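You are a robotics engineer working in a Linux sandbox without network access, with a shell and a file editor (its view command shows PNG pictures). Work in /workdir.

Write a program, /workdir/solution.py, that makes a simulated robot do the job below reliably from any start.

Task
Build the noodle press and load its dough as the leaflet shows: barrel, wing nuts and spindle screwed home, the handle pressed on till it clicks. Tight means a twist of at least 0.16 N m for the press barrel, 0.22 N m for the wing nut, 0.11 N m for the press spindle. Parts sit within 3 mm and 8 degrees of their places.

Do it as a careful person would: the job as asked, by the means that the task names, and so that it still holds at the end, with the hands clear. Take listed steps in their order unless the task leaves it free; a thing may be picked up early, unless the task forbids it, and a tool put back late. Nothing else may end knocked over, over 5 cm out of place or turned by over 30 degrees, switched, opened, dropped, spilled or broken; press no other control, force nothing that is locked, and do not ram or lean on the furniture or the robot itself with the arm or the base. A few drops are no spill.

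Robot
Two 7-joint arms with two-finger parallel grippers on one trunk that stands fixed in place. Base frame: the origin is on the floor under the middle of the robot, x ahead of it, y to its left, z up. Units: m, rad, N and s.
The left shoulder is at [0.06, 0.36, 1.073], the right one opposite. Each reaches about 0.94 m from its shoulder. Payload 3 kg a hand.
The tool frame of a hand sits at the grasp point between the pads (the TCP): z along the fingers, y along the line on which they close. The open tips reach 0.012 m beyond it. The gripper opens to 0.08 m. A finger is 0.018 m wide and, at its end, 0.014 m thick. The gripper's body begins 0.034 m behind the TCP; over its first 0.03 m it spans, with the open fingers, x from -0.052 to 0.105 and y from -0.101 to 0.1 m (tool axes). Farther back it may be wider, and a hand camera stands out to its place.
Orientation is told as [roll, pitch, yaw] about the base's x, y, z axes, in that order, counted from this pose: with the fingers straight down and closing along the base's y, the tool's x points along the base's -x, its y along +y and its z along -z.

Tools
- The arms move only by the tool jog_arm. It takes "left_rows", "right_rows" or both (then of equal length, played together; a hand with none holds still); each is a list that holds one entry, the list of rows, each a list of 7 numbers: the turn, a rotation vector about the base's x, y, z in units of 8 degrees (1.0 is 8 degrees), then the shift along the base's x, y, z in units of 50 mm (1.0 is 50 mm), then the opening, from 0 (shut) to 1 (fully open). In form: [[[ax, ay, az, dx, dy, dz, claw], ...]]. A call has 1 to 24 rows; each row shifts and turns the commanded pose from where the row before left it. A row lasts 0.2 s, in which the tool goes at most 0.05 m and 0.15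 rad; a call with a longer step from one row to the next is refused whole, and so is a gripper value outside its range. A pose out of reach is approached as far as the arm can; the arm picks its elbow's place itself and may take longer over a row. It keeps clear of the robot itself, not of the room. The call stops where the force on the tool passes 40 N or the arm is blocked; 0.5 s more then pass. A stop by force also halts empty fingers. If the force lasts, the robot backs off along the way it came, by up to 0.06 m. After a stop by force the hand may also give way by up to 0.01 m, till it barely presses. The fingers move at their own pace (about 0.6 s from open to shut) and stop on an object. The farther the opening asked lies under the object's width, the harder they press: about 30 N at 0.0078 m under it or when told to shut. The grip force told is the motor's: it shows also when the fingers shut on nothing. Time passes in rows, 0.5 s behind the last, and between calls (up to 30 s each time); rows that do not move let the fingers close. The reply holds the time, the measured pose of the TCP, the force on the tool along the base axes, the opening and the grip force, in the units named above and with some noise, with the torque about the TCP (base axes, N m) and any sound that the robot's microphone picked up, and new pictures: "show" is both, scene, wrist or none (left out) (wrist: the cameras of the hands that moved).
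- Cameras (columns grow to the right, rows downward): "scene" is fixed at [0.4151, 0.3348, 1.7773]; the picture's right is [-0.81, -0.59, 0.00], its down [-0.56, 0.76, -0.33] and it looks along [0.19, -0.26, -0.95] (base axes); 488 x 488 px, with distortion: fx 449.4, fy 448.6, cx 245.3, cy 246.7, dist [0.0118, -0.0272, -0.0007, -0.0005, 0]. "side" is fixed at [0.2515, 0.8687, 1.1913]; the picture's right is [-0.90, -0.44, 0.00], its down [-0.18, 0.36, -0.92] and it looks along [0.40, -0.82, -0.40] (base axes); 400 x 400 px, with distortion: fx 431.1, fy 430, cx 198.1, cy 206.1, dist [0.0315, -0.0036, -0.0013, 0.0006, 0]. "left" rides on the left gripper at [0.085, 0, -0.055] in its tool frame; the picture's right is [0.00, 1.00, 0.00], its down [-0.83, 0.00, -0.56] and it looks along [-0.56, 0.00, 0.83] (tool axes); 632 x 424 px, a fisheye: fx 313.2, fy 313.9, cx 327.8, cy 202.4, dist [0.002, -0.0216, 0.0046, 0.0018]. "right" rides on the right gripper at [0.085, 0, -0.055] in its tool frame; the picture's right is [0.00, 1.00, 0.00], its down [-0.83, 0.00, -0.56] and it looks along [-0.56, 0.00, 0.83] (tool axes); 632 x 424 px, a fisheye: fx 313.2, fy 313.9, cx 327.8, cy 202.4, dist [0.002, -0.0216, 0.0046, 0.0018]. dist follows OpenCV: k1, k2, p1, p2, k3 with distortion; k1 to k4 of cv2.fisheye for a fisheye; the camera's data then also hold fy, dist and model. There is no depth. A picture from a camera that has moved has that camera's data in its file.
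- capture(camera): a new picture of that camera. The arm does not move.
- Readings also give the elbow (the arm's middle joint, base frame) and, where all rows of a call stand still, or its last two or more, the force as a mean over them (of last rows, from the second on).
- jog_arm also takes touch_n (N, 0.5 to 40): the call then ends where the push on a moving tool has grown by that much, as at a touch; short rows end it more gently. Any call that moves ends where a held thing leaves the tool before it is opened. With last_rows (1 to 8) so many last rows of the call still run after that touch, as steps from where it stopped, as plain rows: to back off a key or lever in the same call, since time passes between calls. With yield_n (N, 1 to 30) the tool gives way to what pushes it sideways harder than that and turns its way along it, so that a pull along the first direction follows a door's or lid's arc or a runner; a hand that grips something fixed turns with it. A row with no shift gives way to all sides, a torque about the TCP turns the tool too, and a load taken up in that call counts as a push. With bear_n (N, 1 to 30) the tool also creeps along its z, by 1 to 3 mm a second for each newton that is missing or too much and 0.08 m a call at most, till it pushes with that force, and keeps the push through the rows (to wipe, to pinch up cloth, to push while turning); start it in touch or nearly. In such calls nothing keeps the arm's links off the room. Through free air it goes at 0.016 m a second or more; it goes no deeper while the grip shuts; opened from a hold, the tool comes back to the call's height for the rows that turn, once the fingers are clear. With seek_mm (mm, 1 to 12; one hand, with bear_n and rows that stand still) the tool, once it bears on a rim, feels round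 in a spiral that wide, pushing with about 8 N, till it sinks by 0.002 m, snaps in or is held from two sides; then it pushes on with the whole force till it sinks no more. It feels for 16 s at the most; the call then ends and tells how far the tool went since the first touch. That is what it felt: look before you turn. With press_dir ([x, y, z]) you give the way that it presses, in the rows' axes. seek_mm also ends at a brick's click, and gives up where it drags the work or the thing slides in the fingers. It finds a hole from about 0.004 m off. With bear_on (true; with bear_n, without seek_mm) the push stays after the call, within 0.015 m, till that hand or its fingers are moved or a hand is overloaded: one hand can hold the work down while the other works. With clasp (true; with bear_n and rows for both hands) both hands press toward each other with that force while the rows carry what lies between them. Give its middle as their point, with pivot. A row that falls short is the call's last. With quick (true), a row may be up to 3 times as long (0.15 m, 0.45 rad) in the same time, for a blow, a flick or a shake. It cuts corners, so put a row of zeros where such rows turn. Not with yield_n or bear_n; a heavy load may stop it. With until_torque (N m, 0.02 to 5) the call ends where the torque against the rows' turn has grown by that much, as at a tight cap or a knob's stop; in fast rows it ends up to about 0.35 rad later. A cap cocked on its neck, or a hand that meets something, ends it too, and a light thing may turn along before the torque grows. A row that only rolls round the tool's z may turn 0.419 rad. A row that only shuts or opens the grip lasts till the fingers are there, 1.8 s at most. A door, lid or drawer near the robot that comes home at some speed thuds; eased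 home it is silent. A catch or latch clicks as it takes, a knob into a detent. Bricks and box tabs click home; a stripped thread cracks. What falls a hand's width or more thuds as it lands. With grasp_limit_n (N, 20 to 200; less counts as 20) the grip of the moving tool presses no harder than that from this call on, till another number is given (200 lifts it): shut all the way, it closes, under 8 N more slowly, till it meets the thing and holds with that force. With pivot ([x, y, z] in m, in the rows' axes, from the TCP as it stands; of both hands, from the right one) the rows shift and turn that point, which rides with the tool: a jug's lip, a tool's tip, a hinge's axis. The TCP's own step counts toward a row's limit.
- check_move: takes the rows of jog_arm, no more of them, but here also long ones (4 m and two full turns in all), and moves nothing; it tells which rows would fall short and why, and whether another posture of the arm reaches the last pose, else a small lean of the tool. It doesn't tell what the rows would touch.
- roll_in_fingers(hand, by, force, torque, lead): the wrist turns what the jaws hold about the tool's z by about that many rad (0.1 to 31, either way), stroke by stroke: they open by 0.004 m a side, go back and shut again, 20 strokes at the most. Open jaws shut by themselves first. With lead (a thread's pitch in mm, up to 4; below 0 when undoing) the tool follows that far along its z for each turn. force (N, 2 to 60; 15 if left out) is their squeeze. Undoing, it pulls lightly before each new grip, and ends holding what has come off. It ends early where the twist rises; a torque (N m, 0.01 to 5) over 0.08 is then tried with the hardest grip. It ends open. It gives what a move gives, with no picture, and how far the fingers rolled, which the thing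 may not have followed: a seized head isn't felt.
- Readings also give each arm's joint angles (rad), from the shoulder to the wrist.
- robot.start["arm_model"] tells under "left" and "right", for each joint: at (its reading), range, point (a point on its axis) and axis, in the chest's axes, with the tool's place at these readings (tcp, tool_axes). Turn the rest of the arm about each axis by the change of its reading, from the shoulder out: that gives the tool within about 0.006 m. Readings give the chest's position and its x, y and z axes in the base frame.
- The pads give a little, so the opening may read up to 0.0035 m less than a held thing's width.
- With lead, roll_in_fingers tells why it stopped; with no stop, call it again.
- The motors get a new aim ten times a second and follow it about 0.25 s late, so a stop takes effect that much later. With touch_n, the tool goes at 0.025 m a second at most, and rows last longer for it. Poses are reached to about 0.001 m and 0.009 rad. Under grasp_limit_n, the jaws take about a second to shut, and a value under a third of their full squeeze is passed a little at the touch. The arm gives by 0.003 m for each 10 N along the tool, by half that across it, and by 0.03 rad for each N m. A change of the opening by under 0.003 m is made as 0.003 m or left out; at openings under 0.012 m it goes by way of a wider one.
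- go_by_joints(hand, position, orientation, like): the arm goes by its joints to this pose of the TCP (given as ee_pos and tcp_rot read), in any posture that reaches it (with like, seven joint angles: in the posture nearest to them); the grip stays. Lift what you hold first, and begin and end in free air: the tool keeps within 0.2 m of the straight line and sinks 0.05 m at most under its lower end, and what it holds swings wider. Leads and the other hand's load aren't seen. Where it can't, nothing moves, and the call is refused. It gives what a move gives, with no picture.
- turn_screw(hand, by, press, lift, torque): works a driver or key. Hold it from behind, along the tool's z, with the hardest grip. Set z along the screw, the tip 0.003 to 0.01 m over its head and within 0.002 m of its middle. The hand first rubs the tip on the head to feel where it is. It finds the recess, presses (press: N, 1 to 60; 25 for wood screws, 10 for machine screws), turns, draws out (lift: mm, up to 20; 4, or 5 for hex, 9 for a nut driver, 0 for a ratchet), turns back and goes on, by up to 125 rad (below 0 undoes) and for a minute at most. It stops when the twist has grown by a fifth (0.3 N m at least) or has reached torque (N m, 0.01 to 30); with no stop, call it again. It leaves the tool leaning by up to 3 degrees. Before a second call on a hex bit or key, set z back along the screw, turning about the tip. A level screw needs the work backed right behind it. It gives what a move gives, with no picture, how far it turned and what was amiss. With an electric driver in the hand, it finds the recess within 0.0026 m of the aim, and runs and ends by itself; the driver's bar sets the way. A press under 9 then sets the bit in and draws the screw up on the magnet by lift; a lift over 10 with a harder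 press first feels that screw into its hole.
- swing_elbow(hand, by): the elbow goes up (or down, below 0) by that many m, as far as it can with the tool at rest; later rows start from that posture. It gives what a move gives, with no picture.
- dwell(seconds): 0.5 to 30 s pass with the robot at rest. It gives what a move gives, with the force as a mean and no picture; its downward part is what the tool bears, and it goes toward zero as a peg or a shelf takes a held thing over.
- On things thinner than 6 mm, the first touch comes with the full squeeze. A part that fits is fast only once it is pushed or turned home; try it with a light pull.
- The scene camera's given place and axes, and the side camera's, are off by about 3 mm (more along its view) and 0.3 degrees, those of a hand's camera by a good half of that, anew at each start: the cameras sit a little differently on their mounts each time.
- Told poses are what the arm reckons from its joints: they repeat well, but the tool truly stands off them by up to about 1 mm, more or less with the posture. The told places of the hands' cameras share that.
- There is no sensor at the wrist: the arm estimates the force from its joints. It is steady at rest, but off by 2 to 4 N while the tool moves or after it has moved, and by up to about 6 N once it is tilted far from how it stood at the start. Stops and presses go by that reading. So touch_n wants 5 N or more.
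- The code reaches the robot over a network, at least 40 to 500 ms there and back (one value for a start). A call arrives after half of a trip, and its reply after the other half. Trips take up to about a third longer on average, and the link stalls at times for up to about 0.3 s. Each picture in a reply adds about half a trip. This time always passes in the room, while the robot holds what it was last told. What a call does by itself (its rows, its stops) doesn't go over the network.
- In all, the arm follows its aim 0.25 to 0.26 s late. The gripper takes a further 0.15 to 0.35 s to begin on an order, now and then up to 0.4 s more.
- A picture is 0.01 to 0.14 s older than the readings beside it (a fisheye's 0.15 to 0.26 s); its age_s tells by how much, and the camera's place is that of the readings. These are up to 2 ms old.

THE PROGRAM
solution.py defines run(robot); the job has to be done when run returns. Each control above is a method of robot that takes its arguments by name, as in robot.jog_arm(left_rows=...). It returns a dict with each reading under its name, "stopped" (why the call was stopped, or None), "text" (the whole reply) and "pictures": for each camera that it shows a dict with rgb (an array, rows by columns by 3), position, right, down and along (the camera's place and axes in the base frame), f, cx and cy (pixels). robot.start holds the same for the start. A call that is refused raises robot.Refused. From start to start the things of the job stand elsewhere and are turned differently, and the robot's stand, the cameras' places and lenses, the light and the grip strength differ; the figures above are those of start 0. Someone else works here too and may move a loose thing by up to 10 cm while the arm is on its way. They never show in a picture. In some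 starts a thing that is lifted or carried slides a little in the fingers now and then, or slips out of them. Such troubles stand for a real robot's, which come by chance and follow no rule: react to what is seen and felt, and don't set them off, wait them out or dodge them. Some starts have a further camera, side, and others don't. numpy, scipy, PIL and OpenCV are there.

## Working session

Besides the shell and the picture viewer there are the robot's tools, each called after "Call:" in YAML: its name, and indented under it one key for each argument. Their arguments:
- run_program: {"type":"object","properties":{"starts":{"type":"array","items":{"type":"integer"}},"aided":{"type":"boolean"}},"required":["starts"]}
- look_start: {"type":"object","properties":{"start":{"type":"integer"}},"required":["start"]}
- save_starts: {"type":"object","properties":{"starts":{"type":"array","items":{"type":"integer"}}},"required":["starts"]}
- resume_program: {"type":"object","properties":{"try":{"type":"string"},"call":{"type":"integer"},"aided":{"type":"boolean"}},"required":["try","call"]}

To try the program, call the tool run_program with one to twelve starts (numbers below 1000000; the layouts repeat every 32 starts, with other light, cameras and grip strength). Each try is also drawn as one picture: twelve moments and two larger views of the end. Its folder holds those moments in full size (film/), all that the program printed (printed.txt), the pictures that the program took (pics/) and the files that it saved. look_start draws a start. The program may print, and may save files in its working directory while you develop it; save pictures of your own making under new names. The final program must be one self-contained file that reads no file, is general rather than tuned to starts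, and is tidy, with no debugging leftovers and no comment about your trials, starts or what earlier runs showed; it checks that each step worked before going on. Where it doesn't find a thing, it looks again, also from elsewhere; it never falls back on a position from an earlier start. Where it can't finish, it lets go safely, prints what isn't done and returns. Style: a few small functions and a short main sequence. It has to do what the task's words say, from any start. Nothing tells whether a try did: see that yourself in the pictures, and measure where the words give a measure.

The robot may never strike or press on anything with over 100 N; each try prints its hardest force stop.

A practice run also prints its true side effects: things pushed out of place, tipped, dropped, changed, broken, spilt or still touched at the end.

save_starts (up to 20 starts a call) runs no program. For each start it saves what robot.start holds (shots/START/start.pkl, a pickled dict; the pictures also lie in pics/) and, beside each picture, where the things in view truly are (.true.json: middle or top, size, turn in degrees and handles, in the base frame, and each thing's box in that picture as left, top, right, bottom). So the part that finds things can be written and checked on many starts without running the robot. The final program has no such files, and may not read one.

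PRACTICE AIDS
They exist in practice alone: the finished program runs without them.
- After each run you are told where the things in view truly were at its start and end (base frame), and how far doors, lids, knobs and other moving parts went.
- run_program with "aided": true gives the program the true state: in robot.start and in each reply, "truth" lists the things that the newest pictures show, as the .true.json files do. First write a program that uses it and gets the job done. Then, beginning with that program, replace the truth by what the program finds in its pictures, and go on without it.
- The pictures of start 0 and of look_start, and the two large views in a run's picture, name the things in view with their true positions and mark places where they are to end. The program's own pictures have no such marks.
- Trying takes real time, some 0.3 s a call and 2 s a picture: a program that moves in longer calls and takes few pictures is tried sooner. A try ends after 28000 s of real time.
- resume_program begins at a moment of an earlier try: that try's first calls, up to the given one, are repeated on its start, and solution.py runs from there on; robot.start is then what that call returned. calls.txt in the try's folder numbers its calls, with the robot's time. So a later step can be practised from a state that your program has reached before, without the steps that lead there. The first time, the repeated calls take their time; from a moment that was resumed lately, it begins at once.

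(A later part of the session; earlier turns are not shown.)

```bash
cd /workdir; cat src/3_vision.py
```

```text
# ---------------------------------------------------------------- seeing

class View:
    """A picture from a hand's fisheye camera."""

    def __init__(self, picture, hand, mount):
        self.picture, self.hand = picture, hand
        u, _, vt = np.linalg.svd(np.array([picture['right'], picture['down'], picture['along']]).T)
        self.told = pose(picture['position'], u @ vt)
        self.image = cv2.GaussianBlur(picture['rgb'].astype(np.float32), (0, 0), 0.6)
        self.remount(mount)

    def remount(self, error):
        self.pose = self.told @ nudge(error)
        self.eye = self.pose[:3, 3]

    def project(self, points):
        lens, q = self.picture, (points - self.eye) @ self.pose[:3, :3]
        r = np.maximum(np.hypot(q[..., 0], q[..., 1]), 1e-12)
        angle = np.arctan2(r, q[..., 2])
        scale = angle * np.polyval([*lens['dist'][::-1], 1], angle ** 2) / r
        return q[..., :2] * scale[..., None] * [lens['f'], lens['fy']] + [lens['cx'] - 0.5, lens['cy'] - 0.5]

    def sample(self, pixels):
        return cv2.remap(self.image, pixels.astype(np.float32), None, cv2.INTER_CUBIC,
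                         borderMode=cv2.BORDER_REPLICATE)

    def sees(self, points, things=()):
        """Which points lie in the picture, hidden neither by the hand nor by the things."""
        pixels, size = self.project(points), np.array(self.image.shape[1::-1])
        seen = ((pixels > 5) & (pixels < size - 6)).all(1) & (norm(pixels - size / 2, axis=1) < 310)
        for (shape, T), margin in [(self.hand, 0.001)] + [(thing, -0.0002) for thing in things]:
            start = apply(inv(T), points)
            way = apply(inv(T), self.eye) - start
            for solid in shape:
                seen &= ~solid.hides(start, way, margin)
        return seen

    def outline(self, shape, T, others):
        edges = outline(shape, apply(inv(T), self.eye), max(0.0012, norm(T[:3, 3] - self.eye) / 110))
        return edges[self.sees(apply(T, edges[:, :3]), [(shape, T), *others])]

    def match(self, edges, T, reach):
        """For each outline point: the nearest edge in the picture, its normal and its weight."""
        points = apply(T, edges[:, :3])
        pixels = self.project(points)
        along = unit(self.project(points + edges[:, 3:] @ T[:3, :3].T * 1e-4) - pixels)
        normal = along[:, ::-1] * [1, -1]
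        steps = np.arange(-2 * np.ceil(2.5 * reach + 1), 2 * np.ceil(2.5 * reach + 1) + 1) / 2
        across = pixels[:, None] + normal[:, None] * steps[:, None]
        profile = sum(self.sample(across + along[:, None] * k) for k in (-1, 0, 1)) / 3
        slope = norm(profile[:, 2:] - profile[:, :-2], axis=2)
        before, peak, after, steps = slope[:, :-2], slope[:, 1:-1], slope[:, 2:], steps[2:-2]
        peak = np.where((peak >= after) & (peak > before), peak, 0)
        best = np.arange(len(edges)), (peak / (peak + 10) * np.exp(-0.5 * (steps / reach) ** 2)).argmax(1)
        bend = np.minimum((before - 2 * peak + after)[best], -1e-6)
        offset = steps[best[1]] + 0.25 * (before - after)[best] / bend * (peak[best] > 0)
        return pixels + normal * offset[:, None], normal, np.clip((peak[best] - 2.5) / 12, 0, 1)


def adjust(shape, views, place, slack, others=(), start=3):
    """Finds the numbers x, each within about its slack, for which the shape at place(x) fits the
    views best. Returns them with the share of the outline that lies on edges."""
    slack = np.asarray(slack, float)
    x, free = np.zeros(len(slack)), np.flatnonzero(slack)
    prior = 1 / slack[free] ** 2
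    for reach in [r for r in (12, 8, 6, 4, 3, 2, 1.5, 1, 1) if r <= start]:
        T = place(x)
        shown = [(view, view.outline(shape, T, others)) for view in views]
        shown = [(view, edges, *view.match(edges, T, reach)) for view, edges in shown if len(edges) > 8]
        if not shown:
            return x, 0.0

        def misses(trial):
            at = place(trial)
            return np.concatenate([((view.project(apply(at, edges[:, :3])) - found) * normal).sum(1)
                                   for view, edges, found, normal, _ in shown])

        weight, miss = np.concatenate([each[-1] for each in shown]), misses(x)
        slope = np.array([(misses(x + 1e-6 * np.eye(len(x))[i]) - miss) / 1e-6 for i in free]).T
        change = np.zeros(len(free))
        for _ in range(5):
            trust = weight / (1 + ((miss + slope @ change) / (0.5 * reach)) ** 2)
            change = -np.linalg.solve(slope.T @ (slope * trust[:, None]) + np.diag(prior),
                                      slope.T @ (trust * miss) + prior * x[free])
        x[free] += change
    place(x)
    return x, float(np.mean(np.minimum(1, 2 * weight) * np.exp(-0.5 * ((miss + slope @ change) / 0.6) ** 2)))


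def fit(shape, T, views, slack, others=(), start=3, about=None):
    """Refines a pose; slack is along and about the axes of the frame `about`, or the part's own."""
    frame = T if about is None else about
    back = inv(frame) @ T
    x, score = adjust(shape, views, lambda trial: frame @ nudge(trial) @ back, slack, others, start)
    return frame @ nudge(x) @ back, score


def best_of(fits):
    return max(fits, key=lambda each: each[1])


def search(shape, T, views, slack, others=(), start=4, about=None):
    """Like fit, but begins anew a slack's width to each side as long as the match is poor."""
    best = fit(shape, T, views, slack, others, start, about)
    for six in [share * row for size in (1, 0.5) for row in np.diag(slack) if row.any() for share in (size, -size)]:
        if best[1] > 0.55:
            break
        frame = best[0] if about is None else about
        best = best_of([best, fit(shape, frame @ nudge(six) @ inv(frame) @ best[0], views, slack, others, start, about)])
    return best


def likeness(image, colour):
    logs = np.log(image.clip(0) + 6)
    red, blue, spread = colour
    off = (logs[..., 0] - logs[..., 1] - red) ** 2 + (logs[..., 2] - logs[..., 1] - blue) ** 2
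    return np.exp(-0.5 * off / spread ** 2)


class Plan:
    """The workplace as seen from above, on a grid whose rows run along x."""
    CELL, COARSE = 0.0015, 8

    def __init__(self, views, behind=(0.1, 0.48), ahead=(0.42, 0.48)):
        self.views = views
        eyes = np.array([view.eye[:2] for view in views])
        self.corner = eyes.min(0) - behind
        self.count = ((eyes.max(0) + ahead - self.corner) / self.CELL // self.COARSE).astype(int)

    def point(self, cell):
        return self.corner + np.asarray(cell) * self.CELL

    def layers(self, z):
        """Each view laid on the level plane at z, with how well it sees each cell."""
        nodes = self.point(np.indices(self.count).transpose(1, 2, 0) * self.COARSE + (self.COARSE - 1) / 2)
        nodes = np.dstack([nodes, np.full(self.count, z)])
        size = tuple(self.count[::-1] * self.COARSE)
        for view in self.views:
            weight = view.sees(nodes.reshape(-1, 3)).reshape(self.count) * unit(view.eye - nodes)[..., 2] ** 6
            yield view.sample(cv2.resize(view.project(nodes), size)), cv2.resize(weight, size)

    def features(self, z, colour):
        """Edge direction as a doubled angle (two channels) and likeness to the colour."""
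        total, weights = 0, 0.03
        for image, weight in self.layers(z):
            gx, gy = cv2.Sobel(image, -1, 0, 1), cv2.Sobel(image, -1, 1, 0)
            edge = np.dstack([np.einsum('ijk,ijk->ij', gx - gy, gx + gy), np.einsum('ijk,ijk->ij', gx, 2 * gy)])
            edge /= np.hypot(edge[..., :1], edge[..., 1:]) + 60 ** 2
            total = total + np.dstack([edge, likeness(image, colour)]) * weight[..., None]
            weights = weights + weight[..., None]
        return cv2.GaussianBlur((total / weights).astype(np.float32), (0, 0), 0.8)

    def stencil(self, shape, yaw):
        """The features that the shape's face would show."""
        face, T = shape[0], upright((0, 0, 0), yaw)
        edges = outline(shape, UP, self.CELL / 2)
        edges = edges[(abs(edges[:, 2] - face.z1) < 0.0011) & (edges[:, 5] == 0)]
        half = int(norm(edges[:, :2], axis=1).max() / self.CELL) + 2
        cells = np.round(apply(T, edges[:, :3])[:, :2] / self.CELL).astype(int) + half
        doubled = 2 * (np.arctan2(edges[:, 4], edges[:, 3]) + yaw + np.pi / 2)
        stencil = np.zeros((2 * half + 1, 2 * half + 1, 3), np.float32)
        np.add.at(stencil, tuple(cells.T), np.c_[np.cos(doubled), np.sin(doubled), 0 * doubled] / len(edges))
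        grid = (np.indices(stencil.shape[:2]).reshape(2, -1).T - half) * self.CELL
        inside = distance([face], T, np.c_[grid, np.full(len(grid), face.z1)]) < 0.0004
        stencil[..., 2] = 0.5 * inside.reshape(stencil.shape[:2]) / inside.sum()
        return stencil

    def guesses(self, kind, count):
        """The poses at which the plan looks most like the part."""
        shape, peaks = SHAPES[kind], []
        yaws = np.arange(0, np.pi, 7.5 * DEG) if isinstance(shape[0], Block) else [0]
        for rest in LOOKS[kind].rests:
            features = self.features(TABLE + rest + shape[0].z1, LOOKS[kind].colour)
            for yaw in yaws:
                stencil = self.stencil(shape, yaw)
                scores = cv2.matchTemplate(features, stencil, cv2.TM_CCORR)
                for _ in range(count):
                    _, score, _, (column, row) = cv2.minMaxLoc(scores)
                    point = self.point(np.array([row, column]) + len(stencil) // 2)
                    peaks.append((score, upright((*point, TABLE + rest), yaw)))
                    cv2.circle(scores, (column, row), 14, 0, -1)
        best = []
        for score, T in sorted(peaks, key=lambda peak: -peak[0]):
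            if len(best) < count and all(apart(T, other) > 0.02 for _, other in best):
                best.append((score, T))
        return best


class Table:
    """Tells where the table top is bare."""

    def __init__(self, views, stand):
        self.plan = Plan(views)
        around = apply(stand, outline([Block(0.105, 0.075, 0, 0, edges='t')], UP, 0.004)[:, :3])
        colours = np.vstack([view.sample(view.project(around)[None])[0][view.sees(around)] for view in views])
        red, green, blue = np.log(np.median(colours, axis=0) + 6)
        bare = self.plan.features(TABLE, (red - green, blue - green, 0.11))[..., 2] > 0.45
        bare = cv2.morphologyEx(bare.astype(np.uint8), cv2.MORPH_CLOSE, np.ones((3, 3)))
        self.bare = np.pad(bare[1:-1, 1:-1], 1)

    def cells(self, points):
        return np.round((points[:, :2] - self.plan.corner) / Plan.CELL).astype(int).clip(0, np.array(self.bare.shape) - 1)

    def room(self, lifted=()):
        """A function for the distance from points to anything but bare table, once the parts are lifted."""
        bare = self.bare.copy()
        for part in lifted:
            hull = cv2.convexHull(self.cells(apply(part.pose, skeleton(part.shape[:1])))[:, ::-1].astype(np.int32))
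            cv2.fillConvexPoly(bare, hull, 1)
            cv2.polylines(bare, [hull], True, 1, 13)
        rooms = cv2.distanceTransform(bare, cv2.DIST_L2, 3) * Plan.CELL
        return lambda points: rooms[tuple(self.cells(points).T)].min()


def refine(kind, T, views, others=(), method=fit):
    """Fits a loose part to the views. Plates may lie aslant on a tray's rim; the rest keep their level."""
    aslant = (0.004, 0.12, 0.08) if kind in PLATES else (0, 0, 0)
    yaw = 0.1 if kind in ('stand', *PLATES, *WINGED) else 0
    return method(SHAPES[kind], T, views, (0.005, 0.005, *aslant, yaw), others, 4)


def refine_level(kind, T, views, others):
    """Fits a loose part on whichever level suits the views best: table, tray or rest."""
    tries = []
    for rest in (0, 0.004, 0.013):
        sight = T[:3, 3] - views[0].eye
        tries.append(refine(kind, pose(sight * (TABLE + rest - T[2, 3]) / sight[2]) @ T, views, others))
    return max(tries, key=lambda each: each[1] + 0.05 * (abs(each[0][2, 3] - T[2, 3]) < 0.001))


def refine_turned(kind, T, views, others=()):
    """Fits a loose part, also trying the turns that its top face does not tell."""
    starts = [T]
    if kind in PLATES:
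        starts += [no_lower(upright(T[:3, 3], heading(T) + yaw), TABLE + 0.012 * abs(roll)) @ pose(axes=turn([roll, 0, 0]))
                   for roll, yaw in product((0, -0.48, 0.48), (0, -0.06, 0.06))]
    if kind in WINGED:
        starts += [T @ upright((0, 0, 0), yaw) for yaw in np.arange(1, 9) * 20 * DEG]
    return best_of(refine(kind, start, views, others) for start in starts)


def vacant(T, things):
    return all(apart(T, at) > 0.025 and distance(shape, at, apply(T, [[0, 0, 0.005]]))[0] > 0.005 for shape, at in things)


def sightings(kind, plan, known, least):
    """Where two views show a part of this kind, away from the known things, each with a score near 1 if it is good."""
    for look, guess in plan.guesses(kind, 7):
        views = [view for view in plan.views if view.sees(apply(guess, [UP * SHAPES[kind][0].z1]))[0]]
        if len(views) > 1 and look / LOOKS[kind].good > least - 0.38 and vacant(guess, known):
            T, score = refine_turned(kind, guess, sorted(views, key=lambda view: apart(view.pose, guess))[:2])
            if apart(T, guess) < 0.02:
                yield (look + score) / LOOKS[kind].good, kind, T


def recognise(kinds, plans, known, least):
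    """Finds parts of these kinds that score at least so much, the best matches first, no two in one place."""
    missing, found = list(kinds), []
    seen = [each for kind in sorted(set(kinds)) for plan in plans for each in sightings(kind, plan, known, least)]
    for score, kind, T in sorted(seen, key=lambda each: -each[0]):
        if score > least and kind in missing and vacant(T, known + [(part.shape, part.pose) for part in found]):
            missing.remove(kind)
            found.append(Part(kind, T))
    return found
```

```bash
cd /workdir; cat src/4_arm.py src/5_plan.py
```

```text
# ---------------------------------------------------------------- moving

class Arm:
    """One arm. It is kept in an upright plane through its shoulder, the elbow up."""
    UPPER, LOWER, REACH = 0.3266, 0.3928, 0.713

    def __init__(self, robot, name):
        self.robot, self.name, self.side = robot, name, 1 if name == 'left' else -1
        self.shoulder = np.array([0.06, 0.36 * self.side, 1.073])
        self.home = tool((0.42, 0.04 + 0.37 * self.side, 1.05))
        self.reply, self.opening, self.mount = robot.start, 0.08, np.zeros(6)
        self.part, self.hold, self.clicked = None, None, False

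    def read(self, key):
        return np.array(self.reply[f'{self.name}_{key}'])

    @property
    def now(self):
        return tool(self.read('ee_pos'), *self.read('tcp_rot')[::-1])

    @property
    def yaw(self):
        return tool_angles(self.now)[2]

    @property
    def width(self):
        return float(self.read('gripper_width'))

    def wrist(self, T):
        """The wrist's bearing from the shoulder, how far out it is and how far up."""
        axis = T[:3, 2]
        point = T[:3, 3] - 0.207 * axis - self.shoulder
        out = point * [1, 1, 0]
        point -= 0.088 * unit(out - (out @ axis) * axis)
        return np.arctan2(point[1], point[0]), np.hypot(*point[:2]), point[2]

    def stretch(self, T):
        return np.hypot(*self.wrist(T)[1:])

    def roll(self, T):
        """The last joint's angle, which is 0 with the camera toward the shoulder."""
        return wrap(self.side * (tool_angles(T)[2] - self.wrist(T)[0]) + 0.785) - 0.785

    def easy(self, T, aside=0):
        """The upright tool pose at T that suits the arm best, or turned aside from that."""
        return tool(T[:3, 3], self.wrist(tool(T[:3, 3]))[0] - 0.2 * self.side + aside)

    def strain(self, T):
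        """0 for an easy pose, more toward the arm's limits, infinite beyond them."""
        if T[2, 2] > -np.cos(37 * DEG) or self.stretch(T) > self.REACH or not -3.45 < self.roll(T) < 1.85:
            return np.inf
        return 25 * max(0, self.stretch(T) - 0.695) + 0.1 * abs(self.roll(T) + 0.2)

    def posture(self, T):
        bearing, out, up = self.wrist(T)
        a, b, d = self.UPPER, self.LOWER, np.hypot(out, up)
        shoulder = np.arctan2(out, up) - np.arccos(min(1, (a * a + d * d - b * b) / (2 * a * d))) - 0.2554
        elbow = np.arctan2(out, up) + np.arccos(min(1, (b * b + d * d - a * a) / (2 * b * d))) + 0.2116 - shoulder
        return [-self.side * bearing, shoulder, 0, elbow, 0, np.pi - shoulder - elbow, self.roll(T)]

    def drawn_in(self, T):
        """The pose, brought toward the shoulder as far as it takes to reach it."""
        inward = pose(0.003 * unit((self.shoulder - T[:3, 3]) * [1, 1, 0]))
        while self.stretch(T) > 0.708:
            T = inward @ T
        return T

    def rows(self, shift=(0, 0, 0), spin=(0, 0, 0), count=1):
        row = [*np.divide(spin, 8 * DEG * count), *np.divide(shift, 0.05 * count), self.opening / 0.08]
        return [[float(value) for value in row]] * count

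    def jog(self, rows, **options):
        """Plays the rows; tells whether they ran to their end."""
        for first in range(0, len(rows), 24):
            self.reply = self.robot.jog_arm(**{f'{self.name}_rows': [rows[first:first + 24]]}, **options)
            self.clicked |= any(sound in str(self.reply.get('heard')) for sound in ('snap', 'click'))
            if self.reply['stopped']:
                return False
        return True

    def path(self, *legs):
        """Rows through the legs, each a pose and the step by which to go there."""
        rows, at = [], self.now
        for goal, step in legs:
            shift, spin = (goal - at)[:3, 3], twist(at, goal)
            rows += self.rows(shift, spin, int(max(norm(shift) / step, norm(spin) / 0.12)) + 1)
            at = goal
        return rows

    def move(self, *legs, rest=2):
        return self.jog(self.path(*legs) + self.rows() * rest)

    def feel(self, *legs):
        """Moves and stops at a touch; tells whether the way was free."""
        return self.jog(self.path(*legs), touch_n=6)

    def grip(self, opening, rows=2):
        self.opening = opening
        if not self.jog(self.rows() * rows):
            self.jog(self.rows() * rows)

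    def settle(self, goal, point=(0, 0, 0), within=0.0004):
        """Brings a point of the tool frame exactly to where the goal has it."""
        for gain in (1, 0.8, 0.8, 0.8):
            now = self.now
            miss, spin = apply(goal, point) - apply(now, point), twist(now, goal)
            if norm(miss * [1, 1, 0.25]) < within and norm(spin) < 18 * within:
                break
            axes = turn(gain * spin) @ now[:3, :3]
            self.move((pose(apply(now, point) + gain * miss - axes @ point, axes), 0.008), rest=1)

    def travel(self, goal):
        """Goes by the joints, through free air."""
        self.reply = self.robot.go_by_joints(
            hand=self.name, position=goal[:3, 3].tolist(), orientation=tool_angles(goal).tolist(),
            like=[float(angle) for angle in self.posture(goal)])

    def look(self):
        picture = self.robot.capture(camera=self.name)['pictures'][self.name]
        return View(picture, (fingers(self.width) + PALM, self.now), self.mount)

    def holds(self, force=0.3):
        """Whether the fingers are on the part; a faint grip is read a second time."""
        if self.read('grip_force') < force:
            self.grip(self.opening)
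        width = GRIPS[self.part.kind].width
        return abs(self.width - width) < min(0.012, 0.7 * width) and self.read('grip_force') >= force


# ---------------------------------------------------------------- choosing grips and places

def awkwardness(arm, T, part, at, things):
    """How hard it is for the arm to hold the part, lying at `at`, from the tool pose T."""
    strain = arm.strain(T)
    if strain == np.inf:
        return strain
    jaws = fingers(GRIPS[part.kind].opening)
    tips = min(gap(jaws, T, things) + 0.003, apply(T, skeleton(jaws))[:, 2].min() - TABLE + 0.004)
    body = min(gap(BODY, T, things + [(part.shape, at)]), apply(T, skeleton(BODY))[:, 2].min() - TABLE - 0.013)
    return np.inf if min(tips, body) < 0.002 else strain + 60 * max(0, 0.014 - tips) + max(0, 0.02 / body - 1)


def grips(part):
    """The ways to grip a part, as costs with tool poses."""
    grip = GRIPS[part.kind]
    most = 60 if part.kind in PLATES else 30
    for yaw, pitch in product(np.arange(0, 360, 5) * DEG, np.arange(-most, most + 1, 10) * DEG):
        skew = abs(np.sin(yaw)) * (part.kind in WINGED)
        if skew > 0.3:
            continue
        corner = turn([0, pitch, 0]) @ [0.0095 * np.sign(pitch), 0, -0.012]
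        back = -corner[0] * (abs(pitch) > 35 * DEG)
        T = part.pose @ upright((0, 0, 0), yaw) @ tool((back, grip.aside, grip.tip - corner[2]), 0, pitch)
        yield 2.5 * abs(pitch) + 0.5 * (pitch != 0) + 1.5 * skew, T


def stroke_start(arm, kind, seat):
    """The tool's yaw at which each stroke of a screwed part begins."""
    middle = arm.wrist(tool(seat[:3, 3]))[0] - 0.5 * arm.side
    if kind == 'barrel':
        middle = min(heading(seat), heading(seat) + np.pi, key=lambda yaw: abs(wrap(yaw - middle + 0.3 * arm.side)))
    return middle + THREADS[kind].stroke / 2


def choose_seat(arm, part, hold, seat, things):
    """The cost and the pose of the part, turned on its seat as suits the hand that holds it."""
    if part.kind in THREADS:
        yaws = [stroke_start(arm, part.kind, seat) - tool_angles(seat @ inv(hold))[2]]
    else:
        yaws = np.arange(0, 2 * np.pi, np.pi if part.kind in (*PLATES, 'handle') else 5 * DEG)
    seats = [seat @ upright((0, 0, 0), yaw) for yaw in yaws]
    return cheapest([(arm.strain(at @ inv(hold)), at) for at in seats],
                    lambda at: awkwardness(arm, at @ inv(hold), part, at, things))


def choose_grip(arm, part, things, seat, failed):
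    """The best tool pose for gripping a part, unlike those that have failed; for a plate, if it can be,
    one that also serves on the seat."""
    def extra(T):
        cost = awkwardness(arm, T, part, part.pose, things)
        if cost < np.inf and seat is not None and part.kind in PLATES:
            cost += min(5, choose_seat(arm, part, inv(T) @ part.pose, seat, things)[0])
        return cost + 2 * sum(apart(T, other) < 0.03 and norm(twist(T, other)) < 0.4 for other in failed)

    now = arm.now
    return cheapest([(cost + arm.strain(T) + 0.2 * min(0.6, norm((now - T)[:3, :3])), T) for cost, T in grips(part)], extra)[1]


def choose_spot(arm, room, stand, things):
    """Where to lay the held part on the bare table: the tool's pose for it and the part's, once it lies."""
    part, points = arm.part, skeleton(arm.part.shape)
    options = []
    for x, y, yaw in product(np.arange(0.35, 0.8, 0.025), np.arange(-0.1, 0.6, 0.025), np.arange(0, 2 * np.pi, 30 * DEG)):
        flat = upright((x, y * arm.side, TABLE), yaw)
        if apart(flat, stand) > 0.2 and arm.stretch(tool(flat[:3, 3])) < 0.68 and room(apply(flat, points[::4])) > 0.015:
            options += [(2 * apart(flat, arm.now) + 3 * abs(lean), (flat, lean)) for lean in np.arange(-2, 3) * 15 * DEG]

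    def leaned(flat, lean):
        at = flat @ pose(axes=turn(lean * arm.hold[1, :3]))
        return raised(at, TABLE - apply(at, points)[:, 2].min())

    def extra(choice):
        at = leaned(*choice)
        return np.inf if gap(part.shape, at, things) < 0.02 else awkwardness(arm, at @ inv(arm.hold), part, at, things)

    choice = cheapest(options, extra)[1]
    return choice and (leaned(*choice) @ inv(arm.hold), choice[0])
```

```bash
cd /workdir; cat src/6_job.py
```

```text
# ---------------------------------------------------------------- the job

# Where the hands look from, as x, y of the left hand, y of the right one, and yaw; a second round if need be.
SURVEYS = ([(x, 0.3, -0.22, 0) for x in (0.79, 0.635, 0.48, 0.36)],
           [(x, 0.4, -0.16, -80 * DEG) for x in (0.8, 0.62, 0.44)])
SEEN = 0.3


class Job:
    def __init__(self, robot):
        self.robot, self.arms = robot, (Arm(robot, 'left'), Arm(robot, 'right'))
        self.parts, self.stand, self.table = [], None, None
        self.steps, self.failed_grips = list(STEPS), []

    def things(self, *without):
        return [(part.shape, part.pose) for part in self.parts if part not in without]

    def loose(self, kind):
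        return [part for part in self.parts if part.kind == kind and not part.mounted]

    def arm_for(self, part):
        return min(self.arms, key=lambda arm: arm.stretch(tool(part.pose[:3, 3])))

    def base(self, step):
        """The mounted part on which the step's part is centred."""
        return next((part for part in self.parts if part.mounted and part.kind == step.on), None)

    def seat(self, step, height):
        T = self.stand.pose @ pose((step.x, 0, height))
        if self.base(step):
            T[:2, 3] = self.base(step).pose[:2, 3]
        return T

    def move_stand(self, T):
        """Notes the stand's new pose, with all that is mounted on it."""
        if abs(wrap(heading(T) - heading(self.stand.pose))) > np.pi / 2:
            T = T @ upright((0, 0, 0), np.pi)
        change = T @ inv(self.stand.pose)
        for part in self.parts:
            if part.mounted:
                part.pose = change @ part.pose

    # ------------------------------------------------------------ getting about

    def ceiling(self, arm):
        """The height at which the hand and its load pass over everything."""
        top = max([TABLE + POST_TOP] + [apply(T, skeleton(shape))[:, 2].max() for shape, T in self.things(arm.part)])
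        below = apply(arm.hold, skeleton(arm.part.shape))[:, 2].max() if arm.part else 0
        return top + 0.035 + max(0.04, below)

    def rise(self, arm):
        """Straight up out of whatever is near, then on to the ceiling."""
        height = self.ceiling(arm)
        for _ in range(3):
            now = arm.now
            if now[2, 3] > height - 0.008:
                return
            clear = no_lower(now, min(height, max(now[2, 3] + 0.06, TABLE + 0.16)))
            arm.jog(arm.rows() + arm.path((raised(now, 0.007), 0.008), (clear, 0.018),
                                          (arm.drawn_in(no_lower(now, height)), 0.035)) + arm.rows())
        if arm.now[2, 3] < height - 0.02:
            raise Trouble(f'the {arm.name} hand is caught')

    def cruise(self, arm, goal):
        """Up and across, to over the goal."""
        over = arm.drawn_in(no_lower(goal, self.ceiling(arm)))
        if min(apart(arm.now, goal), apart(arm.now, over)) > 0.015 or norm(twist(arm.now, goal)) > 0.3:
            self.rise(arm)
            arm.travel(over)

    def descend(self, arm, goal):
        """To the goal from above, slowing down at the end."""
        self.cruise(arm, goal)
        heights = [z for z in (TABLE + POST_TOP + 0.01, goal[2, 3] + 0.02) if goal[2, 3] + 0.015 < z < arm.now[2, 3] - 0.01]
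        arm.move(*[(arm.drawn_in(no_lower(goal, z)), 0.03) for z in sorted(heights, reverse=True)], (goal, 0.011))

    def park(self, *arms):
        for arm in arms:
            if apart(arm.now, arm.home) > 0.13 or arm.now[2, 3] < 0.97:
                self.rise(arm)
                self.cruise(arm, arm.home)

    def view_over(self, arm, T):
        """A picture from over T, with the other hand out of the way."""
        self.park(*[other for other in self.arms if other is not arm])
        self.rise(arm)
        self.cruise(arm, T)
        return arm.look()

    # ------------------------------------------------------------ finding

    def survey(self, with_stand):
        """Finds all loose parts anew, and the stand if asked."""
        self.parts = [part for part in self.parts if part.mounted]
        missing, plans = ['stand'] * with_stand + [step.kind for step in self.steps], []
        for arm in self.arms:
            if arm.width < 0.075:
                self.rise(arm)
                arm.grip(0.08, 1)
        for stations, least in zip(SURVEYS, (0.76, 0.7)):
            plans += [Plan([self.view_over(arm, tool((x, ys[i], 1.06), yaw)) for x, *ys, yaw in stations])
                      for i, arm in enumerate(self.arms)]
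            for part in recognise(missing, plans, [] if 'stand' in missing else self.things(), least):
                missing.remove(part.kind)
                if part.kind == 'stand' and self.stand:
                    self.move_stand(part.pose)
                else:
                    self.stand = part if part.kind == 'stand' else self.stand
                    self.parts.append(part)
            if not missing:
                break
        if not self.stand:
            raise Trouble('the stand was not found')
        self.table = Table([view for plan in plans for view in plan.views], self.stand.pose)

    def calibrate(self, arm):
        """Finds how the camera sits on its mount, from four looks at the stand."""
        stand = self.stand.pose
        views = [self.view_over(arm, tool((*stand[:2, 3], z), arm.side * yaw * DEG) @ pose((0.06, 0, 0)))
                 for yaw, z in ((60, 1.03), (0, 1.0), (-60, 1.03), (-115, 1.0))]

        def place(x):
            for view in views:
                view.remount(x[6:])
            return stand @ nudge(x[:6])

        slack = [0.01, 0.01, 0.0003, 0, 0, 0.05] + [0.002] * 3 + [0.004] * 3
        x, score = adjust(self.stand.shape, views, place, slack, self.things(self.stand), start=8)
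        if score < SEEN:
            raise StandMoved('the stand is not where it was seen')
        arm.mount = x[6:]
        self.move_stand(stand @ nudge(x[:6] * [1, 1, 0, 0, 0, 1]))

    def hiding(self, arm, part):
        """All that may hide the part from the arm's camera."""
        return self.things(part, arm.part) + ([(arm.part.shape, arm.now @ arm.hold)] if arm.part else [])

    def follow_stand(self, arm, view):
        """Notes where the view shows the stand; tells whether it does."""
        T, score = refine('stand', self.stand.pose, [view], self.hiding(arm, self.stand), search)
        if score < SEEN:
            known = self.stand.pose
            for _, guess in Plan([view], 0.33, 0.33).guesses('stand', 3):
                self.move_stand(guess)
                T, score = best_of([(T, score), refine('stand', guess, [view], self.hiding(arm, self.stand), search)])
                self.move_stand(known)
        if score >= SEEN:
            self.move_stand(T)
        return score >= SEEN

    # ------------------------------------------------------------ making room

    def overreach(self, stand):
        """By how much the hardest step would overstretch its arm with the stand there."""
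        return max([-1] + [arm.stretch(tool(apply(stand, [step.x, 0, step.entry + GRIPS[step.kind].tip + 0.03]))) - 0.705
                           for step in self.steps for arm in map(self.arm_for, self.loose(step.kind))])

    def choose_stand_place(self, lifted):
        room, base = self.table.room([self.stand, *lifted]), skeleton(self.stand.shape[:1])
        shifts = product(np.arange(-0.24, 0.03, 0.01), np.arange(-0.14, 0.15, 0.01), [0])

        def extra(T):
            free = room(apply(T, base))
            return np.inf if free < 0.01 or self.overreach(T) > -0.003 else 4 * max(0, 0.022 - free)

        return cheapest([(norm(shift), pose(shift) @ self.stand.pose) for shift in shifts], extra)[1]

    def bring_stand_near(self, excess):
        """Sees to it that the arms reach all of the press, clearing plates out of the way."""
        if self.overreach(self.stand.pose) <= excess:
            return
        goal = self.choose_stand_place([])
        if goal is not None:
            self.carry_stand(goal)
            return
        plates = [part for kind in PLATES for part in self.loose(kind)]
        goal = self.choose_stand_place(plates)
        if goal is None:
            raise Trouble('there is no room for the stand within reach')
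        plate = min(plates, key=lambda part: gap(part.shape, part.pose, [(self.stand.shape, goal)]))
        self.pick(self.arm_for(plate), plate)
        self.put_down(self.arm_for(plate), goal)
        raise Retry(f'the {plate.kind} was cleared away')

    def post_grip(self, arm):
        """The hand on the nearer post, leaning away from the other one, and the way out from there."""
        stand = self.stand.pose
        out = stand[:3, 0] * np.sign(stand[1, 0]) * arm.side
        leans = [tool(stand[:3, 3] + POST * out + 0.162 * UP, np.arctan2(-out[1], -out[0]), -lean * DEG)
                 for lean in (22, 26, 30, 34)]
        return next((T for T in leans if arm.stretch(raised(T, 0.04)) < 0.705), leans[-1]), pose(0.07 * out)

    def both(self, opening, shift, count):
        """Moves both hands alike; tells whether both still hold their posts."""
        self.arms[0].opening = self.arms[1].opening = opening
        rows = {f'{arm.name}_rows': [arm.rows(shift, count=count) + arm.rows()] for arm in self.arms}
        self.arms[0].reply = self.arms[1].reply = self.robot.jog_arm(**rows)
        return not self.arms[0].reply['stopped'] and all(0.003 < arm.width < 0.012 for arm in self.arms)

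    def carry_stand(self, goal):
        """Carries the stand by its two posts, just over the table."""
        views = []
        for arm in self.arms:
            grip, out = self.post_grip(arm)
            arm.opening = 0.04
            self.descend(arm, arm.drawn_in(raised(out @ grip, 0.05)))
            views.append(arm.look())
        T, score = fit(self.stand.shape, self.stand.pose, views, (0.01, 0.01, 0, 0, 0, 0.2), self.things(self.stand), 8)
        if score < SEEN / 2:
            raise StandMoved('the stand is not where it was seen')
        self.move_stand(T)
        for arm in self.arms:
            grip = self.post_grip(arm)[0]
            arm.move((raised(grip, 0.045), 0.015), rest=0)
            arm.feel((grip, 0.004))
        before = self.arms[0].now
        if self.both(0, (0, 0, 0), 2):
            if self.both(0, 0.018 * UP, 5):
                self.both(0, (goal - T)[:3, 3], int(apart(goal, T) / 0.007) + 4)
            self.both(0, -0.018 * UP, 9)
        self.move_stand(pose((self.arms[0].now - before)[:3, 3] * [1, 1, 0]) @ T)
        self.both(0.04, (0, 0, 0), 1)
        self.both(0.04, 0.05 * UP, 4)
        for arm in self.arms:
            arm.move((arm.drawn_in(self.post_grip(arm)[1] @ arm.now), 0.02), rest=0)

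    # ------------------------------------------------------------ taking and putting down

    def pick(self, arm, part, seat=None):
        """Takes a part, after a look from high above and one from close by."""
        arm.opening = GRIPS[part.kind].opening
        views = [self.view_over(arm, arm.easy(part.pose))]
        for _ in range(4):
            self.locate(part, views[:1] + views[1:][-1:])
            goal = choose_grip(arm, part, self.things(part), seat, self.failed_grips)
            if goal is None:
                raise Retry(f'there is no free grip on the {part.kind}')
            if len(views) > 1 and apart(arm.now, goal) < 0.012 and norm(twist(arm.now, goal)) < 0.3:
                break
            self.descend(arm, raised(goal, 0.04))
            views.append(arm.look())
        arm.feel((raised(goal, 0.028), 0.005), (goal, 0.004))
        arm.part = part
        if arm.now[2, 3] > goal[2, 3] + 0.005 or not self.close(arm):
            self.failed_grips.append(goal)
            self.give_up(arm, Retry(f'the {part.kind} was missed'), carried=False)
        arm.hold = inv(arm.now) @ part.pose
        arm.hold[1, 3] -= apply(arm.hold, [0, 0, GRIPS[part.kind].tip + 0.005])[1] + GRIPS[part.kind].aside
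        self.rise(arm)
        self.check_hold(arm)

    def locate(self, part, views):
        others = self.things(part)
        T, score = refine(part.kind, part.pose, views, others, search)
        if part.kind in PLATES + WINGED:
            T, score = refine(part.kind, refine_turned(part.kind, T, views, others)[0], views, others, search)
        if len(views) > 1 and part.kind not in PLATES and T[2, 3] < TABLE + 0.02:
            T, score = refine_level(part.kind, T, views, others)
        if score < SEEN:
            raise Retry(f'the {part.kind} is not where it was seen')
        part.pose = T

    def close(self, arm):
        """Shuts the grip; on dough only as far as it takes to hold it."""
        for opening in ((0.039, 0.036, 0.033) if arm.part.kind == 'dough' else (0,)):
            arm.grip(opening, 6 if opening else 2)
            if arm.holds(0.7):
                return True
        return False

    def check_hold(self, arm):
        if not arm.holds():
            self.give_up(arm, Retry(f'the {arm.part.kind} slipped'), carried=arm.width > 0.0008)

    def release(self, arm):
        arm.opening, arm.part = GRIPS[arm.part.kind].opening, None
        self.rise(arm)

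    def put_down(self, arm, stand):
        """Puts the held part back; a plate goes on the bare table, clear of the stand's place."""
        part = arm.part
        spot = part.kind in PLATES and choose_spot(arm, self.table.room(), stand, self.things(part))
        goal, part.pose = spot or (part.pose @ inv(arm.hold), part.pose)
        self.descend(arm, raised(goal, 0.045))
        arm.feel((raised(goal, 0.008), 0.004), (raised(goal, -0.006), 0.002))
        self.release(arm)

    def give_up(self, arm, reason, carried=True):
        """Empties the hand and ends this try at the step."""
        if carried:
            self.put_down(arm, self.stand.pose)
        else:
            self.release(arm)
        raise reason

    # ------------------------------------------------------------ building

    def measure_hold(self, arm, view):
        """Finds how the part really sits in the fingers: it may have slid, or turned about the pads."""
        part, now, yaw = arm.part, arm.now, 0.03 * (arm.part.kind in PLATES + WINGED)
        slid = search(part.shape, now @ arm.hold, [view], (0.002, 0.0007, 0.003, 0, 0, yaw), about=now)
        turned = search(part.shape, slid[0], [view], (0.002, 0.0007, 0.003, 0, 0.06, yaw), about=now)
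        plainly = turned[1] > slid[1] + 0.04 and norm(twist(slid[0], turned[0])) > 0.04
        T, score = turned if plainly or part.kind in PLATES else slid
        if score > SEEN:
            arm.hold = inv(now) @ T

    def measure(self, arm, step):
        """Finds the held part and its place in one picture."""
        self.check_hold(arm)
        view, base = arm.look(), self.base(step)
        if step.kind != 'dough':
            self.measure_hold(arm, view)
        if not self.follow_stand(arm, view):
            self.give_up(arm, StandMoved('the stand is not where it was seen'))
        if base:
            T, score = fit(base.shape, base.pose, [view], (0.001, 0.001, 0, 0, 0, 0), self.hiding(arm, base))
            if score > SEEN:
                base.pose = T

    def aim(self, arm, step):
        """A function for the tool pose that holds the part at a height over its seat, turned as suits the hand."""
        at = choose_seat(arm, arm.part, arm.hold, self.seat(step, step.stop), self.things(arm.part))[1]
        if at is None:
            self.give_up(arm, Retry(f'the {step.kind} needs another grip'))
        turned = inv(self.seat(step, step.stop)) @ at
        return lambda height: self.seat(step, height) @ turned @ inv(arm.hold)

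    def insert(self, arm, step):
        """Brings the held part over its place and lowers it home."""
        self.cruise(arm, self.aim(arm, step)(step.entry))
        self.measure(arm, step)
        goal = self.aim(arm, step)
        for _ in range(3):
            self.descend(arm, goal(step.entry + 0.016))
            self.measure(arm, step)
            arm.settle(goal(step.entry + 0.005), arm.hold[:3, 3], 0.0008 if step.kind in LOOSE_FITS else 0.0004)
            if self.lower(arm, goal(step.stop)[2, 3]):
                return
            arm.move((no_lower(arm.now, goal(step.entry + 0.01)[2, 3]), 0.006), rest=0)
        self.give_up(arm, Retry(f'the {step.kind} does not go into its place'))

    def lower(self, arm, z):
        """Lowers the hand to z, feeling for the way in where the part catches."""
        seeks_left = 2
        for _ in range(8):
            now = arm.now
            way = now[2, 3] - z + 0.002
            legs = [(0.024, 0.002), (way - 0.008, 0.005)] if way > 0.045 else []
            arm.feel(*[(raised(now, -depth), step) for depth, step in legs + [(way, 0.002)]])
            if arm.now[2, 3] < z + 0.003:
                return True
            if arm.now[2, 3] > now[2, 3] - 0.0015:
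                if arm.part.kind == 'dough' or not seeks_left or not arm.holds():
                    break
                arm.jog(arm.rows() * 4, bear_n=8, seek_mm=3, press_dir=[0, 0, -1])
                seeks_left -= 1
        return False

    def regrip(self, arm, thread, yaw, shift=(0, 0, 0)):
        """Lets go of a screwed part, turns the hand back to the yaw and takes hold again."""
        arm.opening, back = thread.opening, wrap(yaw - arm.yaw - 2.5) + 2.5
        rows = arm.rows(shift) + arm.rows(spin=UP * back, count=int(abs(back) / 0.38) + 1) + arm.rows()
        arm.opening = 0
        arm.jog(rows + arm.rows())
        if not arm.holds():
            self.give_up(arm, Retry(f'the {arm.part.kind} was lost while turning it'), carried=False)

    def square_up(self, arm, step, yaw):
        """Sees to it that the hand stands upright and centred on a part that rests on its thread."""
        thread, height = THREADS[step.kind], GRIPS[step.kind].tip + 0.012
        goal = tool((*apply(arm.now @ arm.hold, UP * height)[:2], self.seat(step, step.stop + height)[2, 3]), yaw)
        if norm((goal - arm.now)[:3, 3]) > 0.0022 or norm(twist(arm.now, goal)) > 0.03:
            arm.grip(thread.opening)
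            arm.move((goal, 0.004))
            arm.settle(goal)
            self.regrip(arm, thread, yaw)

    def screw(self, arm, step):
        """Turns the part in strokes till its twist stops the hand twice in a row. If the pads only
        slide on it, a light pull tells whether it is fast."""
        thread, home = THREADS[step.kind], self.seat(step, step.seat + GRIPS[step.kind].tip + 0.012)
        start, nearly = stroke_start(arm, step.kind, home), 2 * np.pi * thread.turns - 1.2
        self.square_up(arm, step, start)
        turned, left, stopped, began, aimed = 0, thread.stroke, False, arm.now, arm.now[:3, 3]
        while turned < nearly + 4 * np.pi:
            if left < 0.1:
                shift = 0.7 * (pivot(began, arm.now) - aimed) * [1, 1, 0]
                self.regrip(arm, thread, start, shift)
                left, began, aimed = thread.stroke, arm.now, aimed + shift
            gentle = stopped or turned > nearly - 0.1
            angle, before = left if gentle else min(left, nearly - turned), arm.yaw
            feed = np.clip(arm.now[2, 3] - home[2, 3], 0, thread.pitch * angle / (2 * np.pi))
            rows = arm.rows(-UP * feed) + arm.rows(spin=-UP * angle, count=int(angle / (0.07 if gentle else 0.28)) + 1)
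            ran = arm.jog(rows, until_torque=thread.twist + 0.16 if gentle else 0.55)
            angle = wrap(before - arm.yaw - 2.5) + 2.5
            if stopped and not ran and angle < 0.2:
                return
            turned, left, stopped = turned + angle, left - angle, not ran
        if arm.feel((raised(arm.now, 0.008), 0.002)):
            self.give_up(arm, Retry(f'the {step.kind} does not take its thread'))

    def press_on(self, arm):
        """Presses the handle down till it clicks, with the shut fingertips if the grip is not enough."""
        for force in (16, 24, 20, 30):
            if arm.clicked:
                return
            if force == 20:
                arm.grip(GRIPS['handle'].opening)
                arm.move((raised(arm.now, 0.022), 0.008))
                arm.grip(0)
            arm.jog(arm.rows() * 12, bear_n=force)
        if not arm.clicked:
            raise Trouble('the handle does not click')

    def inspect(self, arm, part, step):
        """Checks by eye that the part is on its seat, if need be from other sides."""
        play = 0.002 if step.kind in LOOSE_FITS else 0.0005
        for side in (0, 1.2, -1.2):
            seat = self.seat(step, step.seat)
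            view = self.view_over(arm, arm.easy(seat, side)) if side else arm.look()
            self.follow_stand(arm, view)
            T = pose(self.seat(step, step.seat)[:3, 3], part.pose[:3, :3])
            slack = (play, play, 0.002, 0, 0, 0.2 * (step.kind in WINGED))
            found, score = search(part.shape, T, [view], slack, self.things(part), start=3)
            if score > SEEN / 2 and apart(found, T) < 0.005 and abs(found[2, 3] - T[2, 3]) < 0.006:
                part.pose, part.mounted = T, True
                return
        raise Retry(f'the {step.kind} is not on its seat')

    def do(self, step):
        parts = self.loose(step.kind)
        if len(parts) < sum(other.kind == step.kind for other in self.steps):
            raise Retry(f'a {step.kind} is not to be seen')
        part, arm = parts[0], self.arm_for(parts[0])
        self.bring_stand_near(0.007)
        self.pick(arm, part, self.seat(step, step.stop))
        arm.clicked = False
        self.insert(arm, step)
        before = arm.now
        if step.kind in THREADS:
            self.screw(arm, step)
        if step.kind == 'handle':
            self.press_on(arm)
        part.pose = self.seat(step, step.seat)
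        if step.kind in WINGED:
            part.pose = upright(part.pose[:3, 3], heading(before @ arm.hold) + arm.yaw - tool_angles(before)[2])
        self.release(arm)
        self.inspect(arm, part, step)
        self.steps.remove(step)

    def prepare(self):
        self.bring_stand_near(0)
        for arm in self.arms[::-1]:
            self.calibrate(arm)
        self.bring_stand_near(0.004)

    def persist(self, action, *arguments):
        """Carries out an action, looking at everything anew before each further try."""
        for tries_left in range(4, -1, -1):
            try:
                return action(*arguments)
            except Retry as reason:
                if not tries_left:
                    raise Trouble(reason) from None
                print(f'Looking again: {reason}.')
                self.survey(isinstance(reason, StandMoved))

    def finish(self):
        """Lets go of what is still held and takes the hands away."""
        for arm in self.arms:
            if arm.part and apart(arm.now, self.stand.pose) < 0.07 and arm.now[2, 3] < self.ceiling(arm) - 0.03:
                self.release(arm)
            elif arm.part:
                self.put_down(arm, self.stand.pose)
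            self.park(arm)


def run(robot):
    job = Job(robot)
    try:
        job.survey(with_stand=True)
        job.persist(job.prepare)
        for step in STEPS:
            job.persist(job.do, step)
        print('The press is built and loaded.')
    except (Trouble, robot.Refused) as reason:
        print(f'Stopped: {reason}. Not done: ' + ', '.join(step.name for step in job.steps) + '.')
    try:
        job.finish()
    except (Trouble, robot.Refused) as reason:
        print(f'The hands could not be taken away: {reason}.')
```

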